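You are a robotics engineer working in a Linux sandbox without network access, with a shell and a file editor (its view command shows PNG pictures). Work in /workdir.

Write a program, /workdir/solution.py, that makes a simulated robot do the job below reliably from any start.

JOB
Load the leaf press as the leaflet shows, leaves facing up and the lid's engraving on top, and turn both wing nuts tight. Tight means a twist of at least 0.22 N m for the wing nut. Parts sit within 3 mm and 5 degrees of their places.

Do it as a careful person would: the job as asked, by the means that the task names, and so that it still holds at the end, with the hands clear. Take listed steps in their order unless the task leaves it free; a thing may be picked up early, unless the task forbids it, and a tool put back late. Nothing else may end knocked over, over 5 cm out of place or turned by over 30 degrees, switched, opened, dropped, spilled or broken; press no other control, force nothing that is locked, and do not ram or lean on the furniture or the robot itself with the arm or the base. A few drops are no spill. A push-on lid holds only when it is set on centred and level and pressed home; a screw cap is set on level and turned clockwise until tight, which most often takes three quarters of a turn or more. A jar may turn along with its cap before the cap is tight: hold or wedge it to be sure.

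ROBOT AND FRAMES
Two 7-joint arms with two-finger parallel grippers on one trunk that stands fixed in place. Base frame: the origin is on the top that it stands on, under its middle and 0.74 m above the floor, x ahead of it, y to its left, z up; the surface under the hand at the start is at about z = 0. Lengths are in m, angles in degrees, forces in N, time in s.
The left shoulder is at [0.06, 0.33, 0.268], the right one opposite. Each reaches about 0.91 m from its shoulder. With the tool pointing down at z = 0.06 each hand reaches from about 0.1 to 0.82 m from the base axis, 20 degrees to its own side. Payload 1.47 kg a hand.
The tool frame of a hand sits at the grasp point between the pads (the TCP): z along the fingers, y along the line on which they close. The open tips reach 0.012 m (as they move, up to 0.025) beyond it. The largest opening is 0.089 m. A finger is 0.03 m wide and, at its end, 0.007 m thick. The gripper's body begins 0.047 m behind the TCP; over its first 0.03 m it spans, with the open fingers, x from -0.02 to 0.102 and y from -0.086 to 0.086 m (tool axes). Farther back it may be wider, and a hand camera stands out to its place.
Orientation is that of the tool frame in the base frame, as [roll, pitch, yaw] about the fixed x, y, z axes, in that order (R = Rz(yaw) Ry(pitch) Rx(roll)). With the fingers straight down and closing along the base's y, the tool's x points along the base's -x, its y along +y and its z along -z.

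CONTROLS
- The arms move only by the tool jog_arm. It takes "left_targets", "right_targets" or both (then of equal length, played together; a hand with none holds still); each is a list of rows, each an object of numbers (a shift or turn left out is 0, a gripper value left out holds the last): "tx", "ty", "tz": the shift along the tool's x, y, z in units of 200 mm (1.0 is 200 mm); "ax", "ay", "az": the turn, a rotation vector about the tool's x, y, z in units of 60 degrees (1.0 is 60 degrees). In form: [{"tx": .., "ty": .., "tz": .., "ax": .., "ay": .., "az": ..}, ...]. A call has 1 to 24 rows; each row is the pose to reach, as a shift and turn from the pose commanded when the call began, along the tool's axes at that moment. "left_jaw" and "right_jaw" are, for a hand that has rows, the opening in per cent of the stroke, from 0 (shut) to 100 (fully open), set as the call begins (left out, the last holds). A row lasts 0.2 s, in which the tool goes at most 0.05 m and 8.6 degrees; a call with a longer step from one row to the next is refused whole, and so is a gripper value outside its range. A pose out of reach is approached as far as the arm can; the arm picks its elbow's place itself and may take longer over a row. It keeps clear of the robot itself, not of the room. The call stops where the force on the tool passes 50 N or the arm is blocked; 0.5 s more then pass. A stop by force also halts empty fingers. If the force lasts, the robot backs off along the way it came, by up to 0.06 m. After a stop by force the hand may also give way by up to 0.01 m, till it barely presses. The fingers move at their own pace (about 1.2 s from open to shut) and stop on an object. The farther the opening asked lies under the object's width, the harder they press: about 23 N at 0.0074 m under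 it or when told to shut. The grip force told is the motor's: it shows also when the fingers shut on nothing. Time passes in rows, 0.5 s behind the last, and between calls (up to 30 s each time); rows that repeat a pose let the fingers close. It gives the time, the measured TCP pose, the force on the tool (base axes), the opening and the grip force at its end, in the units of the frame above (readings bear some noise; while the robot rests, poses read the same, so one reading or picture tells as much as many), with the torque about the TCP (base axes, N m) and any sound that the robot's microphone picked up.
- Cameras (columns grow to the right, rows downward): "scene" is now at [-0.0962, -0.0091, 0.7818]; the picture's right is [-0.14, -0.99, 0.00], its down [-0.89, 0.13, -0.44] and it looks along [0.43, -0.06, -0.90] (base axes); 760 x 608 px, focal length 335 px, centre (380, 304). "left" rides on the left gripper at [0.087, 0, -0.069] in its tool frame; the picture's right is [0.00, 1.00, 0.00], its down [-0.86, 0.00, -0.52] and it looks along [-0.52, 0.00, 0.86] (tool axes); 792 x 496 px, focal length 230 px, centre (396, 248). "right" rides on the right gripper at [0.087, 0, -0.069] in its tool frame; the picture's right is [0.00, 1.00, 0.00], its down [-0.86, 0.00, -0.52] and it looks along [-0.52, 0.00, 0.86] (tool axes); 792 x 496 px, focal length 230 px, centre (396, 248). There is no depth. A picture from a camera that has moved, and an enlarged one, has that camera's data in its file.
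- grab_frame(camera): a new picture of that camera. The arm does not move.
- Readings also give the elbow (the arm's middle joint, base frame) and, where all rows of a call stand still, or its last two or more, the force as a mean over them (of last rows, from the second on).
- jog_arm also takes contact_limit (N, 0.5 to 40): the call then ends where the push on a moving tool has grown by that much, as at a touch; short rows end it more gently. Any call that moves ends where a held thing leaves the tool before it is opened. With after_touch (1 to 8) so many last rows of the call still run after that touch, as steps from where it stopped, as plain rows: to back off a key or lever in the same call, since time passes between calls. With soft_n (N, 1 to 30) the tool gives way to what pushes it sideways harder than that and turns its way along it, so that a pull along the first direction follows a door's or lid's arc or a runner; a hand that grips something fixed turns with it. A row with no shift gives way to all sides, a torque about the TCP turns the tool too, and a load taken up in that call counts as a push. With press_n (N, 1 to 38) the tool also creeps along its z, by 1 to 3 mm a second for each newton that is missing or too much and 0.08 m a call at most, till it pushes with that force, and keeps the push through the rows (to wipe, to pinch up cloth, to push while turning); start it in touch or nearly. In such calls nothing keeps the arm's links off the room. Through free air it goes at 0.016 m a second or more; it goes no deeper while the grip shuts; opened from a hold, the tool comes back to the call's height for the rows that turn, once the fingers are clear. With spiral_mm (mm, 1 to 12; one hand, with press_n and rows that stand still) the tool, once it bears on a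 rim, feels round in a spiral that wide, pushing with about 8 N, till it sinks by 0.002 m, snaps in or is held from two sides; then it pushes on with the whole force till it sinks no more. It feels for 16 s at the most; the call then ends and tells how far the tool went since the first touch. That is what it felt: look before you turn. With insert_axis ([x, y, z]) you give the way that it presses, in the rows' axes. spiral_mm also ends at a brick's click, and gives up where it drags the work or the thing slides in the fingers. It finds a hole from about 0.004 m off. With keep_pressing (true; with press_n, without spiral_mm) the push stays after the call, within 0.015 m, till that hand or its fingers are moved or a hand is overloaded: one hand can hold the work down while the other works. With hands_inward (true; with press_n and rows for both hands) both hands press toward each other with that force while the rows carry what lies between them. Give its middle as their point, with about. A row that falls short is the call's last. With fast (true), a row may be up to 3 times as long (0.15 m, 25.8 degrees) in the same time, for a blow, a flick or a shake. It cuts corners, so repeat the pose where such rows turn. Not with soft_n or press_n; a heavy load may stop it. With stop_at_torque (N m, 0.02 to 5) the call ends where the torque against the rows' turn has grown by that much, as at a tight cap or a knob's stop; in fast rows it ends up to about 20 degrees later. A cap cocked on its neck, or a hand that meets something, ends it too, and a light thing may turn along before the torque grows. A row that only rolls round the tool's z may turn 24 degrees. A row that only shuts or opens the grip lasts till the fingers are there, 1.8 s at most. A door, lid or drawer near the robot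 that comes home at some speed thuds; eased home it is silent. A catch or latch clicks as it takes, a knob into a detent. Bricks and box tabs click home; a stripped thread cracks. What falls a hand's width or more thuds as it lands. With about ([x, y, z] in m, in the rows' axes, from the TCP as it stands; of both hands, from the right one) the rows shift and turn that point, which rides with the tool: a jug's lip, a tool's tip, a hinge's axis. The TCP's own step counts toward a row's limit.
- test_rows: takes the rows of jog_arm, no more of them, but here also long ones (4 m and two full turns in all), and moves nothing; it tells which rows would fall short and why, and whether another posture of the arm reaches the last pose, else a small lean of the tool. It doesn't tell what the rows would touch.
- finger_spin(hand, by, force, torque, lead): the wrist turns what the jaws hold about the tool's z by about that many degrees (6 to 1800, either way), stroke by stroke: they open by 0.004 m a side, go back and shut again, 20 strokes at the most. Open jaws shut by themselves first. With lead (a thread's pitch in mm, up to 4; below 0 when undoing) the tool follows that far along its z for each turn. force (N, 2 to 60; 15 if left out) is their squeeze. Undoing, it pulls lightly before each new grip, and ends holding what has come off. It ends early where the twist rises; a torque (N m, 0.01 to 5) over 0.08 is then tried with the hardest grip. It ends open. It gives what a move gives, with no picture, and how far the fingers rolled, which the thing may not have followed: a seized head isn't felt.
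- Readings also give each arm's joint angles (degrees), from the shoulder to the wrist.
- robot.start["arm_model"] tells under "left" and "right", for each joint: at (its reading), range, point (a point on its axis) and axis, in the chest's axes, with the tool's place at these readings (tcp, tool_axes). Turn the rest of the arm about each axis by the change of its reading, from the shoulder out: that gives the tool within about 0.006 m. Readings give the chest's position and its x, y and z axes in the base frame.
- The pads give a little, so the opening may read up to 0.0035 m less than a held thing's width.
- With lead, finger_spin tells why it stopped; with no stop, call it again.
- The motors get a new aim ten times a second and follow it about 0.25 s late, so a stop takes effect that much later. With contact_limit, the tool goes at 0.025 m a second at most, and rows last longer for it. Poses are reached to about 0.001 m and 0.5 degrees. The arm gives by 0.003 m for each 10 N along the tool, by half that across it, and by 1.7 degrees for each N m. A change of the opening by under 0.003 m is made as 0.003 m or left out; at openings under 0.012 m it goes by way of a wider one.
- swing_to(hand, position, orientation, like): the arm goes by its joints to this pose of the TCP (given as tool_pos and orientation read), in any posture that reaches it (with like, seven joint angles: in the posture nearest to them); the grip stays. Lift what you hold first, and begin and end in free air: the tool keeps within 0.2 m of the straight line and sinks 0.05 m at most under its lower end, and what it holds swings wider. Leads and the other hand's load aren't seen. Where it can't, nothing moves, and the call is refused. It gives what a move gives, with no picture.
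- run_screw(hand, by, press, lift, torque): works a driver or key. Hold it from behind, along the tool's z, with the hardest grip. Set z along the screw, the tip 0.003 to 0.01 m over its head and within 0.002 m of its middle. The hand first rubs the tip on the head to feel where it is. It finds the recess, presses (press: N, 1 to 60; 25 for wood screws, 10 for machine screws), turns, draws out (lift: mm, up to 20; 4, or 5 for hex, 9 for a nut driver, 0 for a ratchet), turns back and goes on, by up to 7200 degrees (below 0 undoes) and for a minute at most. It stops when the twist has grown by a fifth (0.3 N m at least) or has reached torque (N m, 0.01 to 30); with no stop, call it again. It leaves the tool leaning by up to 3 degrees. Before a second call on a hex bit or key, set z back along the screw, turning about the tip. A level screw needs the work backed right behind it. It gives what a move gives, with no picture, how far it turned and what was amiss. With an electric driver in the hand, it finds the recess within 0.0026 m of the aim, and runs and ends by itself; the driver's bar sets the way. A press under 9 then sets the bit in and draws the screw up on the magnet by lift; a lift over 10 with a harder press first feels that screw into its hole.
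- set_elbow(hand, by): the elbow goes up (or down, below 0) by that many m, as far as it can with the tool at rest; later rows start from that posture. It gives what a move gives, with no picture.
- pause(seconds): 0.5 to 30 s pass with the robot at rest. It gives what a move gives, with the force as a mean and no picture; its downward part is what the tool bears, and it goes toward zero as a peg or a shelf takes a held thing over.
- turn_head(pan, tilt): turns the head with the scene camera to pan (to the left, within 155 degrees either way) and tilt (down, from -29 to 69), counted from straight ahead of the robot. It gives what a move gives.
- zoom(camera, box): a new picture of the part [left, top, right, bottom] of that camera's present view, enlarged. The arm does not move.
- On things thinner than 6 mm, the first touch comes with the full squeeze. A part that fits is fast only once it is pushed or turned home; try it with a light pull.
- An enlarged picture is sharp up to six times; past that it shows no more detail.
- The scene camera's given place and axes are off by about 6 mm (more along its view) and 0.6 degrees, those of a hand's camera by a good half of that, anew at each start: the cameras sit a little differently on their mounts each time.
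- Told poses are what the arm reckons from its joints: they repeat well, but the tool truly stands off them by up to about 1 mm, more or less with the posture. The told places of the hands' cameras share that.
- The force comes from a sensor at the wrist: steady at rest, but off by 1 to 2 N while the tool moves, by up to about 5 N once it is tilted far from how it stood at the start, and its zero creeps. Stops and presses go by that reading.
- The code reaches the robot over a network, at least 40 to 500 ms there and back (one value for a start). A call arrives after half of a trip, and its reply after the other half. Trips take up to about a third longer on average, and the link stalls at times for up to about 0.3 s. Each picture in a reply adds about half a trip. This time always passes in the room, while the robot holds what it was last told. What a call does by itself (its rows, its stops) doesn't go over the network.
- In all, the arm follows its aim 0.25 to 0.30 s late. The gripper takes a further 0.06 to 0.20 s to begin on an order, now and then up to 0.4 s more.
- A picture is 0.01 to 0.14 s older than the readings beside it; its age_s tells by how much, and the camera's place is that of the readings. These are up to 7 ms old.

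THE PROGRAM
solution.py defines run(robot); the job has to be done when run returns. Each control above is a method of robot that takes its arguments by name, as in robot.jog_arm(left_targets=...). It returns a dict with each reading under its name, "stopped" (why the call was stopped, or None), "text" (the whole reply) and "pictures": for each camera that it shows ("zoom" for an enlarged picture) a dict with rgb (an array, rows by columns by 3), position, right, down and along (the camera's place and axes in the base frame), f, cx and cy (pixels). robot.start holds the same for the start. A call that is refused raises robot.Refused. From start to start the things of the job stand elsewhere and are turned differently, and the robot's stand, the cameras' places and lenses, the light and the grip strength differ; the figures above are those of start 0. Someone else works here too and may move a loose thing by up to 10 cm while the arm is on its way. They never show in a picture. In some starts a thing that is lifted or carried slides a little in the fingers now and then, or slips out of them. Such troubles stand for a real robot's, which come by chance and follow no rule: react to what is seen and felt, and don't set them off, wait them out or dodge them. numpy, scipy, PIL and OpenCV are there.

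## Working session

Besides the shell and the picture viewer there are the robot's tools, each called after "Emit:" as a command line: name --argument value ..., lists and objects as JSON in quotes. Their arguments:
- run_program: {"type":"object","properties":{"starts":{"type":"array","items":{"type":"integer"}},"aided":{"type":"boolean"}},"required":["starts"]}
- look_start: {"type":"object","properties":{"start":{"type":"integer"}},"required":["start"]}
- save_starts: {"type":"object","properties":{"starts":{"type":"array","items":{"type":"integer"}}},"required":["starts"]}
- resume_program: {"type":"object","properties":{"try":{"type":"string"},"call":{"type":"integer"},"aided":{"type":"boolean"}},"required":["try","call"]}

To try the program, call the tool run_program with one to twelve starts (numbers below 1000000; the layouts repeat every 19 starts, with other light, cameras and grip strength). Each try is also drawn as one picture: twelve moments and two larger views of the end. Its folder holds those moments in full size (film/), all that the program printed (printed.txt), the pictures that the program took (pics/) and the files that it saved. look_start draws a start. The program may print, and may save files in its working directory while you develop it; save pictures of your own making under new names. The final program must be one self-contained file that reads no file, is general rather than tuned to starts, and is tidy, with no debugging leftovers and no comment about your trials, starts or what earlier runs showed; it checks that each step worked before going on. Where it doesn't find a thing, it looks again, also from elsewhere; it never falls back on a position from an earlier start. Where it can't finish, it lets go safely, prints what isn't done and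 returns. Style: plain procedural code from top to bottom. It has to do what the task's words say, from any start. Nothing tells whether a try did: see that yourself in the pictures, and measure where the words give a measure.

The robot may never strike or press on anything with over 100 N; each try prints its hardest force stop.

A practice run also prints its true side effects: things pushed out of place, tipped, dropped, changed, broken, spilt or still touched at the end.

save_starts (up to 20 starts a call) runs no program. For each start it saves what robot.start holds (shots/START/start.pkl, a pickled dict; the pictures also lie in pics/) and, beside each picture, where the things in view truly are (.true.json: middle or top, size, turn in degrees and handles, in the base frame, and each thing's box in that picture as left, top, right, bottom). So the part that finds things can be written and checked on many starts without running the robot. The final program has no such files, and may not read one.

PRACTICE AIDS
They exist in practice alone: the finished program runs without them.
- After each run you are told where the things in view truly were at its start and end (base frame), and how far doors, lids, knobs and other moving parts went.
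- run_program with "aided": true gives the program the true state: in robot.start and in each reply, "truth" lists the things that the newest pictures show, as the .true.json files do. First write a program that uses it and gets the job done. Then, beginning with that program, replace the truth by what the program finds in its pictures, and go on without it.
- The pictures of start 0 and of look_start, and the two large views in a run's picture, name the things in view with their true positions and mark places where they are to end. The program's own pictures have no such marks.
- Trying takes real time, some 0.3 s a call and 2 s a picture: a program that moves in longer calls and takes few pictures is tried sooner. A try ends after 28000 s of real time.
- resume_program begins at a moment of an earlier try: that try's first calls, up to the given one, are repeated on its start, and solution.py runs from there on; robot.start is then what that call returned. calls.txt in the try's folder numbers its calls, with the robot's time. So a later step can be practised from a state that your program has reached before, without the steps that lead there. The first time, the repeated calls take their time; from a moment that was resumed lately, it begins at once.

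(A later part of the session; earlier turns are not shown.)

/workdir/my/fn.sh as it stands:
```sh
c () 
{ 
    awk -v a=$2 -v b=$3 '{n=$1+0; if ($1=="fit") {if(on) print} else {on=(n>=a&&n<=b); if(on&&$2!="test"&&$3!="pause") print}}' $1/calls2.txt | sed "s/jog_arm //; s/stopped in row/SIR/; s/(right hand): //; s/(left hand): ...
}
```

Emit:
run_program --starts '[1,2,5,8,9,11,13,14,15,16,17,18]' --aided true

```text
start 1: the program ran to its end; ended at 1723 s after 1153 calls; force stops 0; side effects: none; picture: runs/021_start1/film.png
truly, at the start (base frame, m): press base middle [0.322, -0.189, 0.041], turned -90.0 degrees; felt pad middle [0.408, 0.024, 0.024], turned -90.0 degrees; red leaf blotter middle [0.313, -0.401, 0.024], turned -90.0 degrees; yellow leaf blotter middle [0.212, 0.022, 0.024], turned -90.0 degrees; green leaf blotter middle [0.411, -0.4, 0.024], turned -90.0 degrees; felt pad middle [0.215, -0.402, 0.024], turned -90.0 degrees; press lid middle [0.31, 0.023, 0.027], turned -90.0 degrees; steel washer middle [0.216, -0.164, 0.02], turned -90.0 degrees; steel washer middle [0.217, -0.216, 0.02], turned -90.0 degrees; wing nut middle [0.395, -0.166, 0.016], turned 127.0 degrees; wing nut middle [0.181, -0.278, 0.016], turned -25.0 degrees; leaf press leaflet middle [0.589, -0.23, 0.133], turned -88.0 degrees; letter n block middle [0.4, 0.168, 0.021], turned -84.0 degrees; teal project board middle [0.312, -0.189, 0.011], turned -90.0 degrees; letter y block middle [0.325, 0.168, 0.021], turned -84.0 degrees; letter o block middle [0.4, 0.23, 0.021], turned -95.0 degrees
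truly, at the end (base frame, m): press base middle [0.329, -0.188, 0.041], turned -96.0 degrees; felt pad middle [0.329, -0.188, 0.048], turned -97.0 degrees; red leaf blotter middle [0.329, -0.187, 0.032], turned 84.0 degrees; yellow leaf blotter middle [0.329, -0.187, 0.037], turned -96.0 degrees; green leaf blotter middle [0.329, -0.187, 0.042], turned 84.0 degrees; felt pad middle [0.328, -0.187, 0.027], turned 84.0 degrees; press lid middle [0.329, -0.188, 0.057], turned -97.0 degrees; steel washer middle [0.337, -0.119, 0.065], turned -66.0 degrees; wing nut middle [0.321, -0.257, 0.076], turned -10.0 degrees; wing nut middle [0.249, -0.098, 0.015], turned 62.0 degrees; letter h block middle [0.25, 0.168, 0.021], turned -95.0 degrees; teal project board middle [0.312, -0.189, 0.011], turned -90.0 degrees; letter y block middle [0.325, 0.168, 0.021], turned -84.0 degrees; thumb nut middle [0.25, 0.23, 0.017], turned 90.0 degrees; green leaf block middle [0.325, 0.23, 0.021], turned -84.0 degrees; letter n block middle [0.4, 0.168, 0.021], turned -84.0 degrees
Trying again: the base isn't where it was.
Trying again: the base isn't where it was.
Trying again: the felt doesn't go over the bolts.
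Trying again: the nut isn't where it was.
Trying again: the nut isn't where it was.
Trying again: the nut isn't where it was.
Trying again: the nut isn't where it was.
Trying again: the nut isn't where it was.
DEV CAP

start 2: the program ran to its end; ended at 1585 s after 1000 calls; force stops 0; side effects: none; picture: runs/021_start2/film.png
truly, at the start (base frame, m): press base middle [0.117, -0.138, 0.032], turned 80.0 degrees; felt pad middle [0.423, 0.137, 0.024], turned -90.0 degrees; red leaf blotter middle [0.325, -0.287, 0.024], turned -90.0 degrees; yellow leaf blotter middle [0.227, 0.137, 0.024], turned -90.0 degrees; green leaf blotter middle [0.423, -0.287, 0.024], turned -90.0 degrees; felt pad middle [0.227, -0.287, 0.024], turned -90.0 degrees; press lid middle [0.325, 0.137, 0.027], turned -90.0 degrees; steel washer middle [0.23, -0.049, 0.02], turned -90.0 degrees; steel washer middle [0.23, -0.101, 0.02], turned -90.0 degrees; wing nut middle [0.466, 0.015, 0.016], turned -177.0 degrees; wing nut middle [0.483, -0.061, 0.008], turned 15.0 degrees; leaf press leaflet middle [0.614, -0.075, 0.133], turned -90.0 degrees; teal project board middle [0.325, -0.075, 0.011], turned -90.0 degrees; letter n block middle [0.4, 0.268, 0.021], turned -84.0 degrees; letter y block middle [0.325, 0.268, 0.021], turned -84.0 degrees; letter o block middle [0.4, 0.33, 0.021], turned -95.0 degrees
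truly, at the end (base frame, m): press base middle [0.352, -0.069, 0.041], turned 64.0 degrees; felt pad middle [0.352, -0.07, 0.048], turned -116.0 degrees; red leaf blotter middle [0.352, -0.069, 0.032], turned -116.0 degrees; yellow leaf blotter middle [0.352, -0.07, 0.037], turned -116.0 degrees; green leaf blotter middle [0.352, -0.07, 0.042], turned -116.0 degrees; felt pad middle [0.351, -0.069, 0.027], turned -116.0 degrees; press lid middle [0.352, -0.07, 0.057], turned -116.0 degrees; steel washer middle [0.382, -0.007, 0.065], turned -106.0 degrees; wing nut middle [0.383, -0.006, 0.076], turned 9.0 degrees; wing nut middle [0.321, -0.132, 0.076], turned -14.0 degrees; teal project board middle [0.326, -0.076, 0.011], turned -90.0 degrees; leaf press leaflet middle [0.614, -0.075, 0.133], turned -90.0 degrees; letter n block middle [0.4, 0.268, 0.021], turned -84.0 degrees; letter y block middle [0.325, 0.268, 0.021], turned -84.0 degrees; letter h block middle [0.25, 0.268, 0.021], turned -95.0 degrees; letter o block middle [0.4, 0.33, 0.021], turned -95.0 degrees
Trying again: the felt has moved.
Trying again: the left arm was stopped: stopped in row 5 (left hand): the held thing left the tool; the commanded pose is now the measured one.
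Trying again: neither hand can get at a wing nut.
Trying again: neither hand can get at a wing nut.
Trying again: the fingers missed the nut.
Trying again: the fingers missed the nut.
Trying again: the fingers missed the nut.
The leaf press is loaded and both wing nuts are tight.
DEV CAP

start 5: the program ran to its end; ended at 317 s after 360 calls; force stops 0; side effects: none; picture: runs/021_start5/film.png
truly, at the start (base frame, m): press base middle [0.321, -0.209, 0.041], turned -97.0 degrees; felt pad middle [0.435, -0.009, 0.024], turned -97.0 degrees; red leaf blotter middle [0.285, -0.418, 0.024], turned -97.0 degrees; yellow leaf blotter middle [0.241, 0.015, 0.024], turned -97.0 degrees; green leaf blotter middle [0.382, -0.43, 0.024], turned -97.0 degrees; felt pad middle [0.188, -0.406, 0.024], turned -97.0 degrees; press lid middle [0.338, 0.003, 0.027], turned -97.0 degrees; steel washer middle [0.22, -0.17, 0.02], turned -97.0 degrees; steel washer middle [0.214, -0.221, 0.02], turned -97.0 degrees; wing nut middle [0.255, -0.117, 0.016], turned 113.0 degrees; wing nut middle [0.474, -0.167, 0.008], turned -172.0 degrees; leaf press leaflet middle [0.618, -0.196, 0.133], turned -89.0 degrees; teal project board middle [0.312, -0.207, 0.011], turned -97.0 degrees; letter n block middle [0.4, 0.168, 0.021], turned -84.0 degrees; letter y block middle [0.325, 0.168, 0.021], turned -84.0 degrees; letter o block middle [0.4, 0.23, 0.021], turned -95.0 degrees
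truly, at the end (base frame, m): press base middle [0.321, -0.209, 0.041], turned -97.0 degrees; felt pad middle [0.435, -0.009, 0.024], turned -97.0 degrees; red leaf blotter middle [0.285, -0.418, 0.024], turned -97.0 degrees; yellow leaf blotter middle [0.241, 0.015, 0.024], turned -97.0 degrees; green leaf blotter middle [0.382, -0.43, 0.024], turned -97.0 degrees; felt pad middle [0.188, -0.406, 0.024], turned -97.0 degrees; press lid middle [0.338, 0.003, 0.027], turned -97.0 degrees; steel washer middle [0.22, -0.17, 0.02], turned -97.0 degrees; steel washer middle [0.214, -0.221, 0.02], turned -97.0 degrees; wing nut middle [0.255, -0.117, 0.016], turned 113.0 degrees; wing nut middle [0.474, -0.167, 0.008], turned -172.0 degrees; letter a block middle [0.325, 0.49, 0.021], turned -90.0 degrees; iron chase middle [0.335, 0.36, 0.023], turned -90.0 degrees; thumb nut middle [0.25, 0.49, 0.017], turned 90.0 degrees; locking bar middle [0.207, 0.36, 0.023], turned 0.0 degrees; blue project board middle [0.325, 0.36, 0.005], turned -90.0 degrees
Trying again: the left hand can't get where it would look from.
Trying again: the left hand can't get where it would look from.
Trying again: the left hand can't get where it would look from.
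Trying again: the left hand can't get where it would look from.
Trying again: the left hand can't get where it would look from.
Trying again: the left hand can't get where it would look from.
Stopped: the left hand can't get where it would look from. Not done: lay layer 1 (felt); lay layer 2 (red); lay layer 3 (yellow); lay layer 4 (green); lay layer 5 (felt); lay layer 6 (lid); lay the right washer; lay the left washer; screw on the right wing nut; screw on the left wing nut.

start 8: the program ran to its end; ended at 1196 s after 891 calls; force stops 0; side effects: none; picture: runs/021_start8/film.png
truly, at the start (base frame, m): press base middle [0.363, -0.124, 0.041], turned -98.0 degrees; felt pad middle [0.405, 0.087, 0.024], turned -86.0 degrees; red leaf blotter middle [0.336, -0.343, 0.024], turned -86.0 degrees; yellow leaf blotter middle [0.21, 0.074, 0.024], turned -86.0 degrees; green leaf blotter middle [0.434, -0.336, 0.024], turned -86.0 degrees; felt pad middle [0.238, -0.349, 0.024], turned -86.0 degrees; press lid middle [0.308, 0.08, 0.027], turned -86.0 degrees; steel washer middle [0.225, -0.112, 0.02], turned -86.0 degrees; steel washer middle [0.229, -0.164, 0.02], turned -86.0 degrees; wing nut middle [0.168, -0.214, 0.01], turned -30.0 degrees; wing nut middle [0.467, -0.165, 0.015], turned -115.0 degrees; leaf press leaflet middle [0.61, -0.067, 0.133], turned -91.0 degrees; teal project board middle [0.322, -0.131, 0.011], turned -86.0 degrees; letter n block middle [0.4, 0.268, 0.021], turned -84.0 degrees; letter y block middle [0.325, 0.268, 0.021], turned -84.0 degrees; letter o block middle [0.4, 0.33, 0.021], turned -95.0 degrees
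truly, at the end (base frame, m): press base middle [0.366, -0.126, 0.041], turned -102.0 degrees; felt pad middle [0.366, -0.126, 0.048], turned -102.0 degrees; red leaf blotter middle [0.366, -0.126, 0.032], turned 78.0 degrees; yellow leaf blotter middle [0.367, -0.126, 0.037], turned -102.0 degrees; green leaf blotter middle [0.367, -0.126, 0.042], turned 78.0 degrees; felt pad middle [0.366, -0.126, 0.027], turned -102.0 degrees; press lid middle [0.366, -0.127, 0.057], turned -102.0 degrees; steel washer middle [0.381, -0.058, 0.065], turned -87.0 degrees; wing nut middle [0.166, -0.213, 0.007], turned -27.0 degrees; wing nut middle [0.351, -0.194, 0.076], turned -3.0 degrees; iron chase middle [0.335, 0.46, 0.023], turned -90.0 degrees; green leaf block middle [0.325, 0.33, 0.021], turned -84.0 degrees; locking bar middle [0.207, 0.46, 0.023], turned 0.0 degrees; thumb nut middle [0.25, 0.33, 0.017], turned 90.0 degrees; blue project board middle [0.325, 0.46, 0.005], turned -90.0 degrees; letter o block middle [0.4, 0.33, 0.021], turned -95.0 degrees
Trying again: neither hand can get at a wing nut.
Trying again: neither hand can get at a wing nut.
Trying again: neither hand can get at a wing nut.
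Trying again: neither hand can get at a wing nut.
Trying again: neither hand can get at a wing nut.
Trying again: neither hand can get at a wing nut.
Stopped: neither hand can get at a wing nut. Not done: screw on the left wing nut.

start 9: the program ran to its end; ended at 1500 s after 889 calls; force stops 0; side effects: none; picture: runs/021_start9/film.png
truly, at the start (base frame, m): press base middle [0.361, -0.146, 0.041], turned 178.0 degrees; felt pad middle [0.423, 0.087, 0.024], turned -90.0 degrees; red leaf blotter middle [0.325, -0.337, 0.024], turned -90.0 degrees; yellow leaf blotter middle [0.227, 0.087, 0.024], turned -90.0 degrees; green leaf blotter middle [0.423, -0.337, 0.024], turned -90.0 degrees; felt pad middle [0.227, -0.337, 0.024], turned -90.0 degrees; press lid middle [0.325, 0.087, 0.027], turned -90.0 degrees; steel washer middle [0.23, -0.099, 0.02], turned -90.0 degrees; steel washer middle [0.23, -0.151, 0.02], turned -90.0 degrees; wing nut middle [0.151, 0.045, 0.007], turned -4.0 degrees; wing nut middle [0.486, -0.114, 0.007], turned 118.0 degrees; leaf press leaflet middle [0.614, -0.125, 0.133], turned -90.0 degrees; teal project board middle [0.325, -0.125, 0.011], turned -90.0 degrees; letter n block middle [0.4, 0.218, 0.021], turned -84.0 degrees; letter y block middle [0.325, 0.218, 0.021], turned -84.0 degrees
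truly, at the end (base frame, m): press base middle [0.347, -0.126, 0.041], turned -96.0 degrees; felt pad middle [0.348, -0.125, 0.048], turned -96.0 degrees; red leaf blotter middle [0.347, -0.125, 0.032], turned 84.0 degrees; yellow leaf blotter middle [0.348, -0.126, 0.037], turned -96.0 degrees; green leaf blotter middle [0.348, -0.126, 0.042], turned 84.0 degrees; felt pad middle [0.348, -0.126, 0.027], turned -96.0 degrees; press lid middle [0.348, -0.126, 0.057], turned -96.0 degrees; steel washer middle [0.354, -0.057, 0.065], turned -93.0 degrees; wing nut middle [0.355, -0.056, 0.076], turned 5.0 degrees; wing nut middle [0.34, -0.195, 0.076], turned -5.0 degrees; iron chase middle [0.335, 0.41, 0.023], turned -90.0 degrees; locking bar middle [0.207, 0.41, 0.023], turned 0.0 degrees; blue project board middle [0.325, 0.41, 0.005], turned -90.0 degrees; letter a block middle [0.325, 0.54, 0.021], turned -90.0 degrees; thumb nut middle [0.25, 0.54, 0.017], turned 90.0 degrees; green leaf block middle [0.325, 0.28, 0.021], turned -84.0 degrees
The leaf press is loaded and both wing nuts are tight.

start 11: the program ran to its end; ended at 2248 s after 1412 calls; force stops 0; side effects: none; picture: runs/021_start11/film.png
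truly, at the start (base frame, m): press base middle [0.354, -0.076, 0.041], turned 75.0 degrees; felt pad middle [0.415, 0.122, 0.024], turned -89.0 degrees; red leaf blotter middle [0.326, -0.304, 0.024], turned -89.0 degrees; yellow leaf blotter middle [0.219, 0.118, 0.024], turned -89.0 degrees; green leaf blotter middle [0.424, -0.301, 0.024], turned -89.0 degrees; felt pad middle [0.228, -0.306, 0.024], turned -89.0 degrees; press lid middle [0.317, 0.12, 0.027], turned -89.0 degrees; steel washer middle [0.226, -0.068, 0.02], turned -89.0 degrees; steel washer middle [0.227, -0.12, 0.02], turned -89.0 degrees; wing nut middle [0.132, -0.001, 0.007], turned 121.0 degrees; wing nut middle [0.45, -0.02, 0.016], turned 95.0 degrees; leaf press leaflet middle [0.591, -0.044, 0.133], turned -90.0 degrees; teal project board middle [0.321, -0.092, 0.011], turned -89.0 degrees; letter n block middle [0.4, 0.268, 0.021], turned -84.0 degrees; letter y block middle [0.325, 0.268, 0.021], turned -84.0 degrees; letter o block middle [0.4, 0.33, 0.021], turned -95.0 degrees
truly, at the end (base frame, m): press base middle [0.341, -0.091, 0.041], turned 92.0 degrees; felt pad middle [0.341, -0.092, 0.048], turned -88.0 degrees; red leaf blotter middle [0.341, -0.092, 0.032], turned -89.0 degrees; yellow leaf blotter middle [0.34, -0.092, 0.037], turned -88.0 degrees; green leaf blotter middle [0.341, -0.091, 0.042], turned -88.0 degrees; felt pad middle [0.341, -0.092, 0.027], turned -89.0 degrees; press lid middle [0.34, -0.092, 0.057], turned -88.0 degrees; steel washer middle [0.339, -0.021, 0.065], turned -68.0 degrees; wing nut middle [0.132, -0.001, 0.007], turned 121.0 degrees; letter h block middle [0.25, 0.268, 0.021], turned -95.0 degrees; thumb nut middle [0.25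, 0.33, 0.017], turned 90.0 degrees; letter y block middle [0.325, 0.268, 0.021], turned -84.0 degrees; green leaf block middle [0.325, 0.33, 0.021], turned -84.0 degrees; letter n block middle [0.4, 0.268, 0.021], turned -84.0 degrees; letter o block middle [0.4, 0.33, 0.021], turned -95.0 degrees; locking bar middle [0.207, 0.46, 0.023], turned 0.0 degrees
Trying again: the left arm was stopped: stopped in row 6 (left hand): the held thing left the tool; the commanded pose is now the measured one.
Trying again: the nut slipped out.
Trying again: can't find: nut.
Trying again: can't find: nut.
Trying again: can't find: nut.
Trying again: can't find: nut.
Trying again: can't find: nut.
Stopped: can't find: nut. Not done: screw on the right wing nut; screw on the left wing nut.
DEV CAP

start 13: the program ran to its end; ended at 1512 s after 1020 calls; force stops 0; side effects: none; picture: runs/021_start13/film.png
truly, at the start (base frame, m): press base middle [0.401, -0.124, 0.041], turned 46.0 degrees; felt pad middle [0.431, 0.098, 0.024], turned -90.0 degrees; red leaf blotter middle [0.335, -0.326, 0.024], turned -90.0 degrees; yellow leaf blotter middle [0.235, 0.097, 0.024], turned -90.0 degrees; green leaf blotter middle [0.433, -0.326, 0.024], turned -90.0 degrees; felt pad middle [0.237, -0.327, 0.024], turned -90.0 degrees; press lid middle [0.333, 0.098, 0.027], turned -90.0 degrees; steel washer middle [0.239, -0.089, 0.02], turned -90.0 degrees; steel washer middle [0.239, -0.141, 0.02], turned -90.0 degrees; wing nut middle [0.154, -0.022, 0.007], turned 114.0 degrees; wing nut middle [0.152, -0.272, 0.007], turned -108.0 degrees; leaf press leaflet middle [0.613, -0.044, 0.133], turned -88.0 degrees; teal project board middle [0.334, -0.114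, 0.011], turned -90.0 degrees; letter n block middle [0.4, 0.268, 0.021], turned -84.0 degrees; letter y block middle [0.325, 0.268, 0.021], turned -84.0 degrees
truly, at the end (base frame, m): press base middle [0.356, -0.114, 0.041], turned 78.0 degrees; felt pad middle [0.356, -0.115, 0.048], turned -102.0 degrees; red leaf blotter middle [0.356, -0.115, 0.032], turned -102.0 degrees; yellow leaf blotter middle [0.356, -0.115, 0.037], turned -102.0 degrees; green leaf blotter middle [0.355, -0.114, 0.042], turned -102.0 degrees; felt pad middle [0.356, -0.114, 0.027], turned -102.0 degrees; press lid middle [0.356, -0.115, 0.057], turned -102.0 degrees; steel washer middle [0.37, -0.046, 0.065], turned -96.0 degrees; wing nut middle [0.341, -0.183, 0.076], turned -8.0 degrees; wing nut middle [0.371, -0.046, 0.076], turned 6.0 degrees; iron chase middle [0.335, 0.46, 0.023], turned -90.0 degrees; green leaf block middle [0.325, 0.33, 0.021], turned -84.0 degrees; locking bar middle [0.207, 0.46, 0.023], turned 0.0 degrees; thumb nut middle [0.25, 0.33, 0.017], turned 90.0 degrees; blue project board middle [0.325, 0.46, 0.005], turned -90.0 degrees; letter o block middle [0.4, 0.33, 0.021], turned -95.0 degrees
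Trying again: the right arm was stopped: stopped in row 21 (right hand): the held thing left the tool; the commanded pose is now the measured one.
The leaf press is loaded and both wing nuts are tight.

start 14: the program ran to its end; ended at 3553 s after 2710 calls; force stops 0; side effects: none; picture: runs/021_start14/film.png
truly, at the start (base frame, m): press base middle [0.339, -0.107, 0.041], turned -90.0 degrees; felt pad middle [0.425, 0.106, 0.024], turned -90.0 degrees; red leaf blotter middle [0.33, -0.319, 0.024], turned -90.0 degrees; yellow leaf blotter middle [0.229, 0.104, 0.024], turned -90.0 degrees; green leaf blotter middle [0.428, -0.318, 0.024], turned -90.0 degrees; felt pad middle [0.232, -0.32, 0.024], turned -90.0 degrees; press lid middle [0.327, 0.105, 0.027], turned -90.0 degrees; steel washer middle [0.234, -0.082, 0.02], turned -90.0 degrees; steel washer middle [0.234, -0.134, 0.02], turned -90.0 degrees; wing nut middle [0.465, -0.164, 0.016], turned 49.0 degrees; wing nut middle [0.171, -0.306, 0.008], turned -69.0 degrees; leaf press leaflet middle [0.614, -0.075, 0.133], turned -90.0 degrees; teal project board middle [0.329, -0.107, 0.011], turned -90.0 degrees; letter n block middle [0.4, 0.268, 0.021], turned -84.0 degrees
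truly, at the end (base frame, m): press base middle [0.339, -0.107, 0.041], turned -90.0 degrees; felt pad middle [0.425, 0.106, 0.024], turned -90.0 degrees; red leaf blotter middle [0.33, -0.319, 0.024], turned -90.0 degrees; yellow leaf blotter middle [0.229, 0.104, 0.024], turned -90.0 degrees; green leaf blotter middle [0.428, -0.318, 0.024], turned -90.0 degrees; felt pad middle [0.232, -0.32, 0.024], turned -90.0 degrees; press lid middle [0.327, 0.105, 0.027], turned -90.0 degrees; steel washer middle [0.234, -0.082, 0.02], turned -90.0 degrees; steel washer middle [0.234, -0.134, 0.02], turned -90.0 degrees; wing nut middle [0.465, -0.164, 0.016], turned 49.0 degrees; wing nut middle [0.171, -0.306, 0.008], turned -69.0 degrees; iron chase middle [0.335, 0.46, 0.023], turned -90.0 degrees; green leaf block middle [0.325, 0.33, 0.021], turned -84.0 degrees; locking bar middle [0.207, 0.46, 0.023], turned 0.0 degrees; thumb nut middle [0.25, 0.33, 0.017], turned 90.0 degrees; blue project board middle [0.325, 0.46, 0.005], turned -90.0 degrees
Trying again: can't find: nut.
Trying again: can't find: nut.
Trying again: can't find: nut.
Trying again: can't find: nut.
Trying again: can't find: nut.
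Trying again: can't find: nut.
Stopped: can't find: nut. Not done: lay layer 1 (felt); lay layer 2 (red); lay layer 3 (yellow); lay layer 4 (green); lay layer 5 (felt); lay layer 6 (lid); lay the right washer; lay the left washer; screw on the right wing nut; screw on the left wing nut.

start 15: the program ran to its end; ended at 884 s after 781 calls; force stops 0; side effects: none; picture: runs/021_start15/film.png
truly, at the start (base frame, m): press base middle [0.376, -0.162, 0.041], turned -172.0 degrees; felt pad middle [0.437, 0.09, 0.024], turned -96.0 degrees; red leaf blotter middle [0.293, -0.32, 0.024], turned -96.0 degrees; yellow leaf blotter middle [0.242, 0.112, 0.024], turned -96.0 degrees; green leaf blotter middle [0.39, -0.331, 0.024], turned -96.0 degrees; felt pad middle [0.196, -0.309, 0.024], turned -96.0 degrees; press lid middle [0.34, 0.101, 0.027], turned -96.0 degrees; steel washer middle [0.225, -0.073, 0.02], turned -96.0 degrees; steel washer middle [0.219, -0.125, 0.02], turned -96.0 degrees; wing nut middle [0.375, -0.015, 0.016], turned -20.0 degrees; wing nut middle [0.365, -0.049, 0.016], turned 178.0 degrees; leaf press leaflet middle [0.62, -0.091, 0.133], turned -89.0 degrees; teal project board middle [0.316, -0.109, 0.011], turned -96.0 degrees; letter n block middle [0.4, 0.268, 0.021], turned -84.0 degrees; letter y block middle [0.325, 0.268, 0.021], turned -84.0 degrees
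truly, at the end (base frame, m): press base middle [0.297, -0.106, 0.041], turned -96.0 degrees; felt pad middle [0.437, 0.09, 0.024], turned -96.0 degrees; red leaf blotter middle [0.293, -0.32, 0.024], turned -96.0 degrees; yellow leaf blotter middle [0.242, 0.112, 0.024], turned -96.0 degrees; green leaf blotter middle [0.39, -0.331, 0.024], turned -96.0 degrees; felt pad middle [0.192, -0.311, 0.024], turned -97.0 degrees; press lid middle [0.34, 0.101, 0.027], turned -96.0 degrees; steel washer middle [0.225, -0.073, 0.02], turned -96.0 degrees; steel washer middle [0.219, -0.125, 0.02], turned -96.0 degrees; wing nut middle [0.373, -0.015, 0.016], turned -20.0 degrees; wing nut middle [0.445, -0.06, 0.016], turned 36.0 degrees; iron chase middle [0.335, 0.46, 0.023], turned -90.0 degrees; green leaf block middle [0.325, 0.33, 0.021], turned -84.0 degrees; locking bar middle [0.207, 0.46, 0.023], turned 0.0 degrees; thumb nut middle [0.25, 0.33, 0.017], turned 90.0 degrees; blue project board middle [0.325, 0.46, 0.005], turned -90.0 degrees
Trying again: jog_arm was refused: row 1 steps farther than a row can; nothing moved.
Trying again: jog_arm was refused: row 1 steps farther than a row can; nothing moved.
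Trying again: jog_arm was refused: row 1 steps farther than a row can; nothing moved.
Trying again: jog_arm was refused: row 1 steps farther than a row can; nothing moved.
Trying again: jog_arm was refused: row 1 steps farther than a row can; nothing moved.
Stopped: jog_arm was refused: row 1 steps farther than a row can; nothing moved. Not done: lay layer 1 (felt); lay layer 2 (red); lay layer 3 (yellow); lay layer 4 (green); lay layer 5 (felt); lay layer 6 (lid); lay the right washer; lay the left washer; screw on the right wing nut; screw on the left wing nut.

start 16: the program ran to its end; ended at 2099 s after 1235 calls; force stops 0; side effects: none; picture: runs/021_start16/film.png
truly, at the start (base frame, m): press base middle [0.121, -0.133, 0.032], turned 85.0 degrees; felt pad middle [0.423, 0.137, 0.024], turned -90.0 degrees; red leaf blotter middle [0.325, -0.287, 0.024], turned -90.0 degrees; yellow leaf blotter middle [0.227, 0.137, 0.024], turned -90.0 degrees; green leaf blotter middle [0.423, -0.287, 0.024], turned -90.0 degrees; felt pad middle [0.227, -0.287, 0.024], turned -90.0 degrees; press lid middle [0.325, 0.137, 0.027], turned -90.0 degrees; steel washer middle [0.23, -0.049, 0.02], turned -90.0 degrees; steel washer middle [0.23, -0.101, 0.02], turned -90.0 degrees; wing nut middle [0.491, -0.195, 0.006], turned 70.0 degrees; wing nut middle [0.392, -0.108, 0.016], turned 24.0 degrees; leaf press leaflet middle [0.614, -0.075, 0.133], turned -90.0 degrees; teal project board middle [0.325, -0.075, 0.011], turned -90.0 degrees; letter n block middle [0.4, 0.268, 0.021], turned -84.0 degrees; letter y block middle [0.325, 0.268, 0.021], turned -84.0 degrees
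truly, at the end (base frame, m): press base middle [0.334, 0.05, 0.041], turned 28.0 degrees; felt pad middle [0.334, 0.05, 0.048], turned -153.0 degrees; red leaf blotter middle [0.335, 0.05, 0.032], turned -152.0 degrees; yellow leaf blotter middle [0.334, 0.05, 0.037], turned -152.0 degrees; green leaf blotter middle [0.334, 0.05, 0.042], turned -153.0 degrees; felt pad middle [0.335, 0.051, 0.027], turned -152.0 degrees; press lid middle [0.334, 0.05, 0.057], turned -153.0 degrees; steel washer middle [0.272, 0.017, 0.065], turned -121.0 degrees; steel washer middle [0.396, 0.083, 0.065], turned -135.0 degrees; wing nut middle [0.396, 0.083, 0.076], turned -163.0 degrees; wing nut middle [0.272, 0.018, 0.076], turned -11.0 degrees; iron chase middle [0.335, 0.46, 0.023], turned -90.0 degrees; green leaf block middle [0.325, 0.33, 0.021], turned -84.0 degrees; locking bar middle [0.207, 0.46, 0.023], turned 0.0 degrees; thumb nut middle [0.25, 0.33, 0.017], turned 90.0 degrees; blue project board middle [0.325, 0.46, 0.005], turned -90.0 degrees
Trying again: the fingers missed the nut.
Trying again: the fingers missed the nut.
Trying again: the nut isn't where it was.
Trying again: the base isn't where it was.
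Trying again: the wing nut doesn't take the thread.
Trying again: the wing nut doesn't take the thread.
The leaf press is loaded and both wing nuts are tight.

start 17: the program ran to its end; ended at 1656 s after 1138 calls; force stops 0; side effects: none; picture: runs/021_start17/film.png
truly, at the start (base frame, m): press base middle [0.4, -0.261, 0.041], turned -45.0 degrees; felt pad middle [0.443, -0.07, 0.024], turned -89.0 degrees; red leaf blotter middle [0.349, -0.495, 0.024], turned -89.0 degrees; yellow leaf blotter middle [0.247, -0.072, 0.024], turned -89.0 degrees; green leaf blotter middle [0.447, -0.494, 0.024], turned -89.0 degrees; felt pad middle [0.251, -0.496, 0.024], turned -89.0 degrees; press lid middle [0.345, -0.071, 0.027], turned -89.0 degrees; steel washer middle [0.252, -0.258, 0.02], turned -89.0 degrees; steel washer middle [0.252, -0.31, 0.02], turned -89.0 degrees; wing nut middle [0.144, -0.451, 0.007], turned 143.0 degrees; wing nut middle [0.143, -0.515, 0.007], turned -31.0 degrees; letter n block middle [0.4, 0.068, 0.021], turned -84.0 degrees; leaf press leaflet middle [0.619, -0.274, 0.133], turned -91.0 degrees; letter y block middle [0.325, 0.068, 0.021], turned -84.0 degrees; letter o block middle [0.4, 0.13, 0.021], turned -95.0 degrees; teal project board middle [0.347, -0.283, 0.011], turned -89.0 degrees
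truly, at the end (base frame, m): press base middle [0.366, -0.29, 0.041], turned -93.0 degrees; felt pad middle [0.366, -0.29, 0.048], turned -94.0 degrees; red leaf blotter middle [0.366, -0.29, 0.032], turned 86.0 degrees; yellow leaf blotter middle [0.366, -0.29, 0.037], turned -94.0 degrees; green leaf blotter middle [0.367, -0.29, 0.042], turned 86.0 degrees; felt pad middle [0.366, -0.29, 0.027], turned 86.0 degrees; press lid middle [0.366, -0.29, 0.057], turned -94.0 degrees; steel washer middle [0.362, -0.359, 0.065], turned 170.0 degrees; steel washer middle [0.371, -0.22, 0.065], turned -75.0 degrees; wing nut middle [0.072, -0.464, 0.006], turned 95.0 degrees; wing nut middle [0.359, -0.289, 0.072], turned 46.0 degrees; letter a block middle [0.325, 0.39, 0.021], turned -90.0 degrees; thumb nut middle [0.25, 0.39, 0.017], turned 90.0 degrees; letter k block middle [0.4, 0.39, 0.021], turned -95.0 degrees; iron chase middle [0.335, 0.26, 0.023], turned -90.0 degrees; locking bar middle [0.207, 0.26, 0.023], turned 0.0 degrees
Trying again: the fingers missed the nut.
Trying again: the nut isn't where it was.
Trying again: the wing nut doesn't take the thread.
Trying again: the wing nut doesn't take the thread.
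Trying again: the wing nut doesn't take the thread.
Trying again: the wing nut doesn't take the thread.
Stopped: the wing nut doesn't take the thread. Not done: screw on the right wing nut; screw on the left wing nut.

start 18: the program ran to its end; ended at 1301 s after 880 calls; force stops 0; side effects: none; picture: runs/021_start18/film.png
truly, at the start (base frame, m): press base middle [0.349, -0.153, 0.041], turned 152.0 degrees; felt pad middle [0.383, 0.034, 0.024], turned -91.0 degrees; red leaf blotter middle [0.277, -0.388, 0.024], turned -91.0 degrees; yellow leaf blotter middle [0.187, 0.037, 0.024], turned -91.0 degrees; green leaf blotter middle [0.375, -0.39, 0.024], turned -91.0 degrees; felt pad middle [0.179, -0.387, 0.024], turned -91.0 degrees; press lid middle [0.285, 0.036, 0.027], turned -91.0 degrees; steel washer middle [0.187, -0.149, 0.02], turned -91.0 degrees; steel washer middle [0.186, -0.201, 0.02], turned -91.0 degrees; wing nut middle [0.309, -0.26, 0.016], turned -66.0 degrees; wing nut middle [0.109, -0.231, 0.007], turned -140.0 degrees; leaf press leaflet middle [0.561, -0.141, 0.133], turned -89.0 degrees; teal project board middle [0.281, -0.176, 0.011], turned -91.0 degrees; letter n block middle [0.35, 0.218, 0.021], turned -84.0 degrees; letter y block middle [0.275, 0.218, 0.021], turned -84.0 degrees; letter h block middle [0.2, 0.218, 0.021], turned -95.0 degrees
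truly, at the end (base frame, m): press base middle [0.272, -0.177, 0.041], turned 89.0 degrees; felt pad middle [0.383, 0.034, 0.024], turned -91.0 degrees; red leaf blotter middle [0.272, -0.176, 0.033], turned 90.0 degrees; yellow leaf blotter middle [0.272, -0.176, 0.038], turned -90.0 degrees; green leaf blotter middle [0.313, -0.312, 0.012], turned -1.0 degrees; felt pad middle [0.272, -0.177, 0.027], turned -91.0 degrees; press lid middle [0.285, 0.036, 0.027], turned -91.0 degrees; steel washer middle [0.187, -0.149, 0.02], turned -91.0 degrees; steel washer middle [0.186, -0.201, 0.02], turned -91.0 degrees; wing nut middle [0.392, -0.178, 0.015], turned 0.0 degrees; wing nut middle [0.109, -0.231, 0.007], turned -140.0 degrees; iron chase middle [0.285, 0.41, 0.023], turned -90.0 degrees; blue project board middle [0.275, 0.41, 0.005], turned -90.0 degrees; letter a block middle [0.275, 0.54, 0.021], turned -90.0 degrees; letter k block middle [0.35, 0.54, 0.021], turned -95.0 degrees; green leaf block middle [0.275, 0.28, 0.021], turned -84.0 degrees
Trying again: the right arm was stopped: stopped in row 6 (right hand): the held thing left the tool; the commanded pose is now the measured one.
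Trying again: the right arm was stopped: stopped in row 12 (right hand): the held thing left the tool; the commanded pose is now the measured one.
Trying again: the base isn't where it was.
Trying again: can't find: base.
Trying again: can't find: base.
Trying again: can't find: base.
Stopped: can't find: base. Not done: lay layer 4 (green); lay layer 5 (felt); lay layer 6 (lid); lay the right washer; lay the left washer; screw on the right wing nut; screw on the left wing nut.
```

```bash
cd /workdir/runs; tail -qn1 021_start*/trace.txt; t() { cut -c1-${4:-150} 021_start$1/trace.txt | awk -v a=$2 -v b=$3 '$1>=a&&$1<=b' | grep -v "> recover" | sed 's/  */ /g'; }; declare -f t >> ../my/fn.sh; echo == 5; t 5 50 130; echo == 14; t 14 50 200 | head -24; echo == 15; t 15 50 330 | grep -v fit_nut | head -50
```

```text
1153 1722.5 END real 2986 cpu 74
1412 2247.0 END real 3111 cpu 114
1020 1511.7 END real 2977 cpu 53
2710 3553.0 END real 4558 cpu 209
 781  883.5 END real 1577 cpu 40
1235 2098.7 END real 3826 cpu 64
1138 1655.6 END real 2883 cpu 52
 880 1300.5 END real 1913 cpu 157
1000 1585.1 END real 2918 cpu 70
 360  315.2 END real 915 cpu 25
 891 1195.7 END real 2267 cpu 61
 889 1499.9 END real 2669 cpu 50
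== 5
 53 107.5 = calibrate q 0.64 [ 0.2 -0.1 0.1] mad 0.14
 53 107.5 > load_layer 1
 61 112.9 = sightings felt [435, -8, 22]:0.98 [185, -408, 22]:0.97 [435, -28, 60]:0.84 [207, -394, 60]:0.84
 61 112.9 = sightings red [283, -420, 22]:0.97 [295, -404, 60]:0.81
 61 112.9 = sightings yellow [239, 16, 22]:0.94 [257, -6, 60]:0.81
 61 112.9 = sightings green [381, -432, 22]:0.98 [385, -416, 60]:0.84
 61 112.9 = sightings lid [337, 8, 22]:0.57 [345, -14, 60]:0.56
 61 112.9 = sightings washer [220, -170, 20]:0.92 [213, -221, 20]:0.90
 61 112.9 = sightings base [321, -208, 22]:0.78 [331, -212, 60]:0.65 [493, 148, 22]:0.27 [485, 138, 60]:0.25
 66 122.7 = find_bolt [-0.24 -0.24] s 0.84
 67 122.7 = find_bolt [-0.12 0.24] s 0.75
 67 122.7 = examine r base [ 321.2 -208.8 24. ] yaw 82.7 lean 0.0 | err [0.2 0.2] yaw -0.3 tilt 0 z [0.009, 0.073]
 67 122.7 = sightings nut [216, -168, 12]:269.46 [210, -221, 12]:268.00 [252, -116, 12]:250.70 [471, -170, 12]:200.60 [302, -453, 12]:148.94
 79 135.7 = fit_nut score 169 nut [ 255.6 -116.7 15.6] yaw 113.0 lean 90.0 | err [0.6 0.3] yaw 0.0 tilt 90 z [0.009, 0.023]
 79 135.7 = examine r nut [ 255.6 -116.7 15.6] yaw 113.0 lean 90.0 | err [0.6 0.3] yaw 0.0 tilt 90 z [0.009, 0.023]
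 91 149.1 = fit_nut score 144 nut [ 473.7 -167.3 8.3] yaw -172.2 lean 85.5 | err [-0.3 -0.3] yaw -0.2 tilt 85 z [-0.006, 0.022]
 91 149.1 = examine r nut [ 473.7 -167.3 8.3] yaw -172.2 lean 85.5 | err [-0.3 -0.3] yaw -0.2 tilt 85 z [-0.006, 0.022]
 95 155.8 = examine r felt [ 187.5 -405.6 27. ] yaw 82.7 lean 0.0 | err [-0.5 0.4] yaw -0.3 tilt 0 z [0.021, 0.027]
 128 160.8 !! examine the left hand can't get where it would look from
 128 160.8 > load_layer 1
== 14
 53 118.5 = calibrate q 0.79 [-1.2 -0.3 3.5] mad 0.13
 53 118.5 > load_layer 1
 61 125.0 = sightings felt [426, 108, 22]:0.98 [230, -322, 22]:0.96 [426, 86, 60]:0.87 [248, -306, 60]:0.87
 61 125.0 = sightings red [330, -320, 22]:0.98 [338, -304, 60]:0.86
 61 125.0 = sightings yellow [228, 108, 22]:0.97 [246, 86, 60]:0.84
 61 125.0 = sightings green [428, -318, 22]:0.99 [428, -304, 60]:0.84
 61 125.0 = sightings lid [326, 112, 22]:0.61 [334, 90, 60]:0.61
 61 125.0 = sightings washer [233, -133, 20]:0.89 [233, -80, 20]:0.86
 61 125.0 = sightings base [338, -104, 22]:0.78 [346, -106, 60]:0.66 [482, 242, 60]:0.22 [182, 250, 60]:0.20 [504, 246, 22]:0.18
 66 137.6 = find_bolt [ 0. -0.24] s 0.73
 67 137.6 = find_bolt [0. 0.12] s 0.75
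 67 137.6 = examine r base [ 339.1 -106.9 24. ] yaw 90.3 lean 0.0 | err [0.1 0.1] yaw 0.3 tilt 0 z [0.009, 0.073]
 67 137.6 = sightings nut [229, -79, 12]:275.12 [230, -133, 12]:273.36 [465, -162, 12]:245.51 [175, -304, 12]:157.31 [352, -350, 12]:147.86
 79 154.3 = fit_nut score 170 nut [ 465.7 -164.5 15.6] yaw 49.5 lean 90.0 | err [ 0.7 -0.5] yaw 0.5 tilt 90 z [0.009, 0.023]
 79 154.3 = examine r nut [ 465.7 -164.5 15.6] yaw 49.5 lean 90.0 | err [ 0.7 -0.5] yaw 0.5 tilt 90 z [0.009, 0.023]
 122 202.4 = fit_nut score 68 nut [ 172.2 -305.1 8. ] yaw 109.7 lean 149.9 | err [1.2 0.9] yaw -1.3 tilt 138 z [-0.003, 0.02]
 122 202.4 !! examine the nut isn't where it was
 137 228.9 = fit_nut score 61 nut [ 350.8 -341.9 21.9] yaw 115.5 lean 149.6 | err [179.8 -35.9] yaw 4.5 tilt 138 z [-0.003, 0.02]
 137 228.9 !! examine the nut isn't where it was
 149 243.6 = fit_nut score 69 nut [ 404.3 -293.3 25.9] yaw 134.7 lean 83.1 | err [ -60.7 -129.3] yaw 85.7 tilt 90 z [0.009, 0.023]
 149 243.6 !! examine the nut isn't where it was
 160 267.9 = sightings nut [229, -83, 12]:293.12 [230, -136, 12]:276.59 [465, -165, 12]:249.70 [175, -303, 12]:218.00 [352, -355, 12]:147.90
== 15
 53 110.9 = calibrate q 0.71 [ 1.9 -1.3 4.2] mad 0.17
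 53 110.9 > load_layer 1
 61 116.7 = sightings felt [437, 94, 22]:0.98 [193, -312, 22]:0.94 [435, 72, 60]:0.86 [215, -298, 60]:0.82
 61 116.7 = sightings red [291, -320, 22]:0.97 [303, -306, 60]:0.82
 61 116.7 = sightings yellow [239, 114, 22]:0.95 [257, 92, 60]:0.84
 61 116.7 = sightings green [389, -332, 22]:0.97 [393, -316, 60]:0.81
 61 116.7 = sightings lid [345, 86, 60]:0.58 [337, 108, 22]:0.58
 61 116.7 = sightings washer [223, -72, 20]:0.95 [218, -124, 20]:0.93
 61 116.7 = sightings base [379, -162, 22]:0.53 [385, -160, 60]:0.44 [493, 248, 22]:0.28 [483, 240, 60]:0.26 [439, 204, 22]:0.20
 66 128.2 = find_bolt [ 0.24 -0.24] s 0.83
 67 128.2 = find_bolt [ 0.12 -0.24] s 0.64
 67 128.2 = examine r base [ 375.5 -162. 24. ] yaw 7.9 lean 0.0 | err [-0.5 0. ] yaw -0.1 tilt 0 z [0.009, 0.073]
 67 128.2 = sightings nut [219, -71, 12]:267.33 [214, -124, 12]:264.96 [364, -49, 12]:244.28 [374, -11, 12]:241.09 [263, 143, 12]:148.98
 79 142.2 = examine r nut [364.8 -48.3 15.6] yaw 178.6 lean 90.0 | err [-0.2 0.7] yaw 0.6 tilt 90 z [0.009, 0.023]
 91 155.1 = examine r nut [374.4 -15.1 15.6] yaw -19.6 lean 90.0 | err [-0.6 -0.1] yaw 0.4 tilt 90 z [0.009, 0.023]
 103 168.2 = examine r nut [365. -48.2 15.6] yaw 178.4 lean 90.0 | err [0. 0.8] yaw 0.4 tilt 90 z [0.009, 0.023]
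 103 168.2 > move_nut nut
 109 183.7 = pick r nut [ 9.1 0. 19.8] yaw -182 lean 0 o 0.018 g 27.7
 110 183.7 = low_carry 0.047
 118 199.9 > move_press base base
 125 211.5 = find_bolt [0.24 0. ] s 0.84
 126 211.5 = find_bolt [ 0.12 -0.12] s 0.60
 126 211.5 = examine r base [ 375.2 -162.6 24. ] yaw 7.9 lean 0.0 | err [-0.8 -0.6] yaw -0.1 tilt 0 z [0.009, 0.073]
 133 225.4 = pick r base [-0.1 -0. 10.6] yaw -172 lean 0 o 0.054 g 18.9
 134 225.4 = low_carry 0.053
 147 244.1 = find_bolt [ 0.36 -0.12] s 1.05
 148 244.1 = find_bolt [ 0.36 -0.36] s 0.77
 148 244.1 = examine r base [ 296.7 -105.7 24. ] yaw 83.9 lean 0.0 | err [-0.3 0.3] yaw -0.1 tilt 0 z [0.009, 0.073]
 166 275.3 = examine l felt [ 196.2 -310. 27. ] yaw 83.7 lean 0.0 | err [ 0.2 -1. ] yaw -0.3 tilt 0 z [0.021, 0.027]
 177 291.0 = examine r felt [ 194.7 -308.3 27. ] yaw 83.8 lean 0.0 | err [-1.3 0.7] yaw -0.2 tilt 0 z [0.021, 0.027]
 200 308.8 = examine l felt [ 196. -309.8 27. ] yaw 83.7 lean 0.0 | err [ 0. -0.8] yaw -0.3 tilt 0 z [0.021, 0.027]
 237 328.9 = examine r felt [ 194.8 -308.4 27. ] yaw 83.8 lean 0.0 | err [-1.2 0.6] yaw -0.2 tilt 0 z [0.021, 0.027]
 256 349.1 = pick r felt [ 0.5 -0. 19.5] yaw 84 lean 24 o 0.0497 g 3.0
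 259 354.3 REFUSED jog_arm row 1 steps farther than a row can; nothing moved
 259 354.3 !! load_layer jog_arm was refused: row 1 steps farther than a row can; nothing moved
 267 370.6 > load_layer 1
 285 393.8 = examine l felt [ 194.7 -310.5 27. ] yaw 83.8 lean 0.0 | err [-0.3 -0.5] yaw -0.2 tilt 0 z [0.021, 0.027]
 296 409.4 = examine r felt [ 193.9 -309.1 27. ] yaw 83.9 lean 0.0 | err [-1.1 0.9] yaw -0.1 tilt 0 z [0.021, 0.027]
 318 427.0 = examine l felt [ 194.9 -310.4 27. ] yaw 83.8 lean 0.0 | err [-0.1 -0.4] yaw -0.2 tilt 0 z [0.021, 0.027]
```

```bash
cd /workdir/runs; . ../my/fn.sh; echo == 5; c 021_start5 92 128; grep " test " 021_start5/calls2.txt | awk '$1>=96 && $1<=100' | cut -c1-250; echo == 15; c 021_start15 238 260;  grep " test " 021_start15/calls2.txt | awk '$1>=167 && $1<=180' | cut -c1-230 | sed 's/hand would fall short//' | head -14
```

```text
== 5
93 154.4 right n14 {} [252.2,-467.6,182.5] [-179.8,-0.1,60.0] F[0.2,-0.1,0.2] T0.01 o0.089 g0.0 J[-54,-50,17,162,14,67,-109]  
   fit [ 175.4 -397.4    6. ] lean 0.0 sup 0.51
   fit [ 180.7 -401.1   15. ] lean 0.0 sup 0.50
   fit [ 187.5 -405.6   27. ] lean 0.0 sup 1.00
   fit [ 187.6 -405.5   27.2] lean 0.3 sup 1.00
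101 159.7 right n11 {} [199.2,-679.6,340.6] [179.7,0.0,89.7] F[0.1,-0.3,0.3] T0.01 o0.089 g0.0 J[-61,-20,-6,118,-2,81,-156]  
102 160.8 swing_to right n0 {} [199.7,-679.9,339.7] [179.8,0.0,90.1] F[0.0,0.0,0.2] T0.01 o0.089 g0.0 J[-46,-21,-18,118,-6,82,-152]  
96 test right right hand would fall short: row 5 (row 5: joint 2, 4 at its end (1 is at the shoulder); short by 0.044 m and 0.0 degrees; another posture of the arm reaches the last pose)
97 test right right hand would fall short: row 2 (row 2: joint 2, 4 at its end (1 is at the shoulder); short by 0.044 m and 0.0 degrees; another posture of the arm reaches the last pose)
98 test right right hand would fall short: row 5 (row 5: joint 2, 4 at its end (1 is at the shoulder); short by 0.03 m and 0.0 degrees; another posture of the arm reaches the last pose)
99 test right right hand would fall short: row 4, 5 (row 4: the arm would meet the robot's body; short by 0.003 m and 4.0 degrees; no clear posture reaches the last pose from here; it does with the tool turned by [
100 test right right hand would fall short: row 1, 2 (row 1: the arm would meet the robot's body; short by 0.014 m and 3.0 degrees; no clear posture reaches the last pose from here; it does with the tool turned by [
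== 15
250 336.6 right n15 {'right_jaw': 76} [236.7,-304.9,154.6] [179.8,-14.2,-17.6] F[-0.3,-0.3,0.6] T0.01 o0.0677 g0.0 J[43,-95,-24,181,-37,87,61]  
251 340.1 right n14 {'right_jaw': 76} [196.8,-287.0,129.5] [179.9,-23.9,-96.1] F[-0.3,0.2,-0.2] T0.0 o0.0677 g0.1 J[48,-53,-6,173,-19,80,148]  
   fit [ 194.4 -309.9   27.1] lean 0.1 sup 1.00
254 345.9 right n3 {cl: 6} [195.3,-296.9,49.7] [179.8,-23.9,-96.1] F[-0.2,0.2,0.2] T-0.01 o0.0677 g0.0 J[45,-38,-11,181,-28,57,154]  
255 347.8 right n6 {cl: 3} [195.0,-300.1,44.4] [179.9,-23.9,-96.1] F[-0.4,-0.2,0.0] T0.0 o0.0677 g0.1 J[49,-37,-18,181,-34,58,157]  
256 349.1 right n1 {'right_jaw': 55} [195.0,-300.0,44.6] [179.8,-23.9,-96.1] F[-0.6,0.0,0.4] T0.0 o0.0497 g3.0 J[49,-37,-18,181,-34,58,157]  
257 350.8 right n5 {} [195.1,-299.6,129.9] [179.9,-23.9,-96.1] F[-0.1,0.1,-0.3] T-0.02 o0.0499 g3.2 J[54,-57,-14,174,-25,84,152]  
258 354.3 right n14 {} [258.8,-232.6,131.4] [179.3,-24.0,-2.2] F[-0.8,-0.1,0.1] T0.02 o0.0497 g3.0 J[99,-116,-53,181,-79,118,90]  
260 358.4 right n16 {} [194.3,-300.1,130.1] [179.3,-23.8,-95.9] F[-0.4,-0.4,0.0] T0.0 o0.0497 g2.2 J[84,-71,-42,171,-43,102,173]  
167 test left left : row 1, 2 (row 1: the arm would meet the other arm; short by 0.071 m and 35.0 degrees; no clear posture reaches the last pose from here; it does with the tool turned by [-19
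168 test left left : row 1, 2, 3, 4, 5 (row 1: the arm would meet the other arm; short by 0.007 m and 15.0 degrees; no clear posture reaches the last pose from here; it does with the tool turne
169 test left left : row 1, 2 (row 1: the arm would meet the other arm; short by 0.082 m and 35.0 degrees; no clear posture reaches the last pose from here)
170 test left left : row 1, 2 (row 1: the arm would meet the other arm; short by 0.069 m and 37.0 degrees; no clear posture reaches the last pose from here; it does with the tool turned by [2.0
174 test right every row is in reach
178 test right right : row 1, 2 (row 1: the arm would meet the robot's body; short by 0.011 m and 1.0 degrees; no clear posture reaches the last pose from here; it does with the tool turned by [
179 test right right : row 5, 6 (row 5: the arm would meet the robot's body; short by 0.013 m and 22.0 degrees; no clear posture reaches the last pose from here; it does with the tool turned by 
180 test right right : row 2 (row 2: joint 2, 4 at its end (1 is at the shoulder); short by 0.051 m and 0.0 degrees; no clear posture reaches the last pose from here; it does with the tool turne
```

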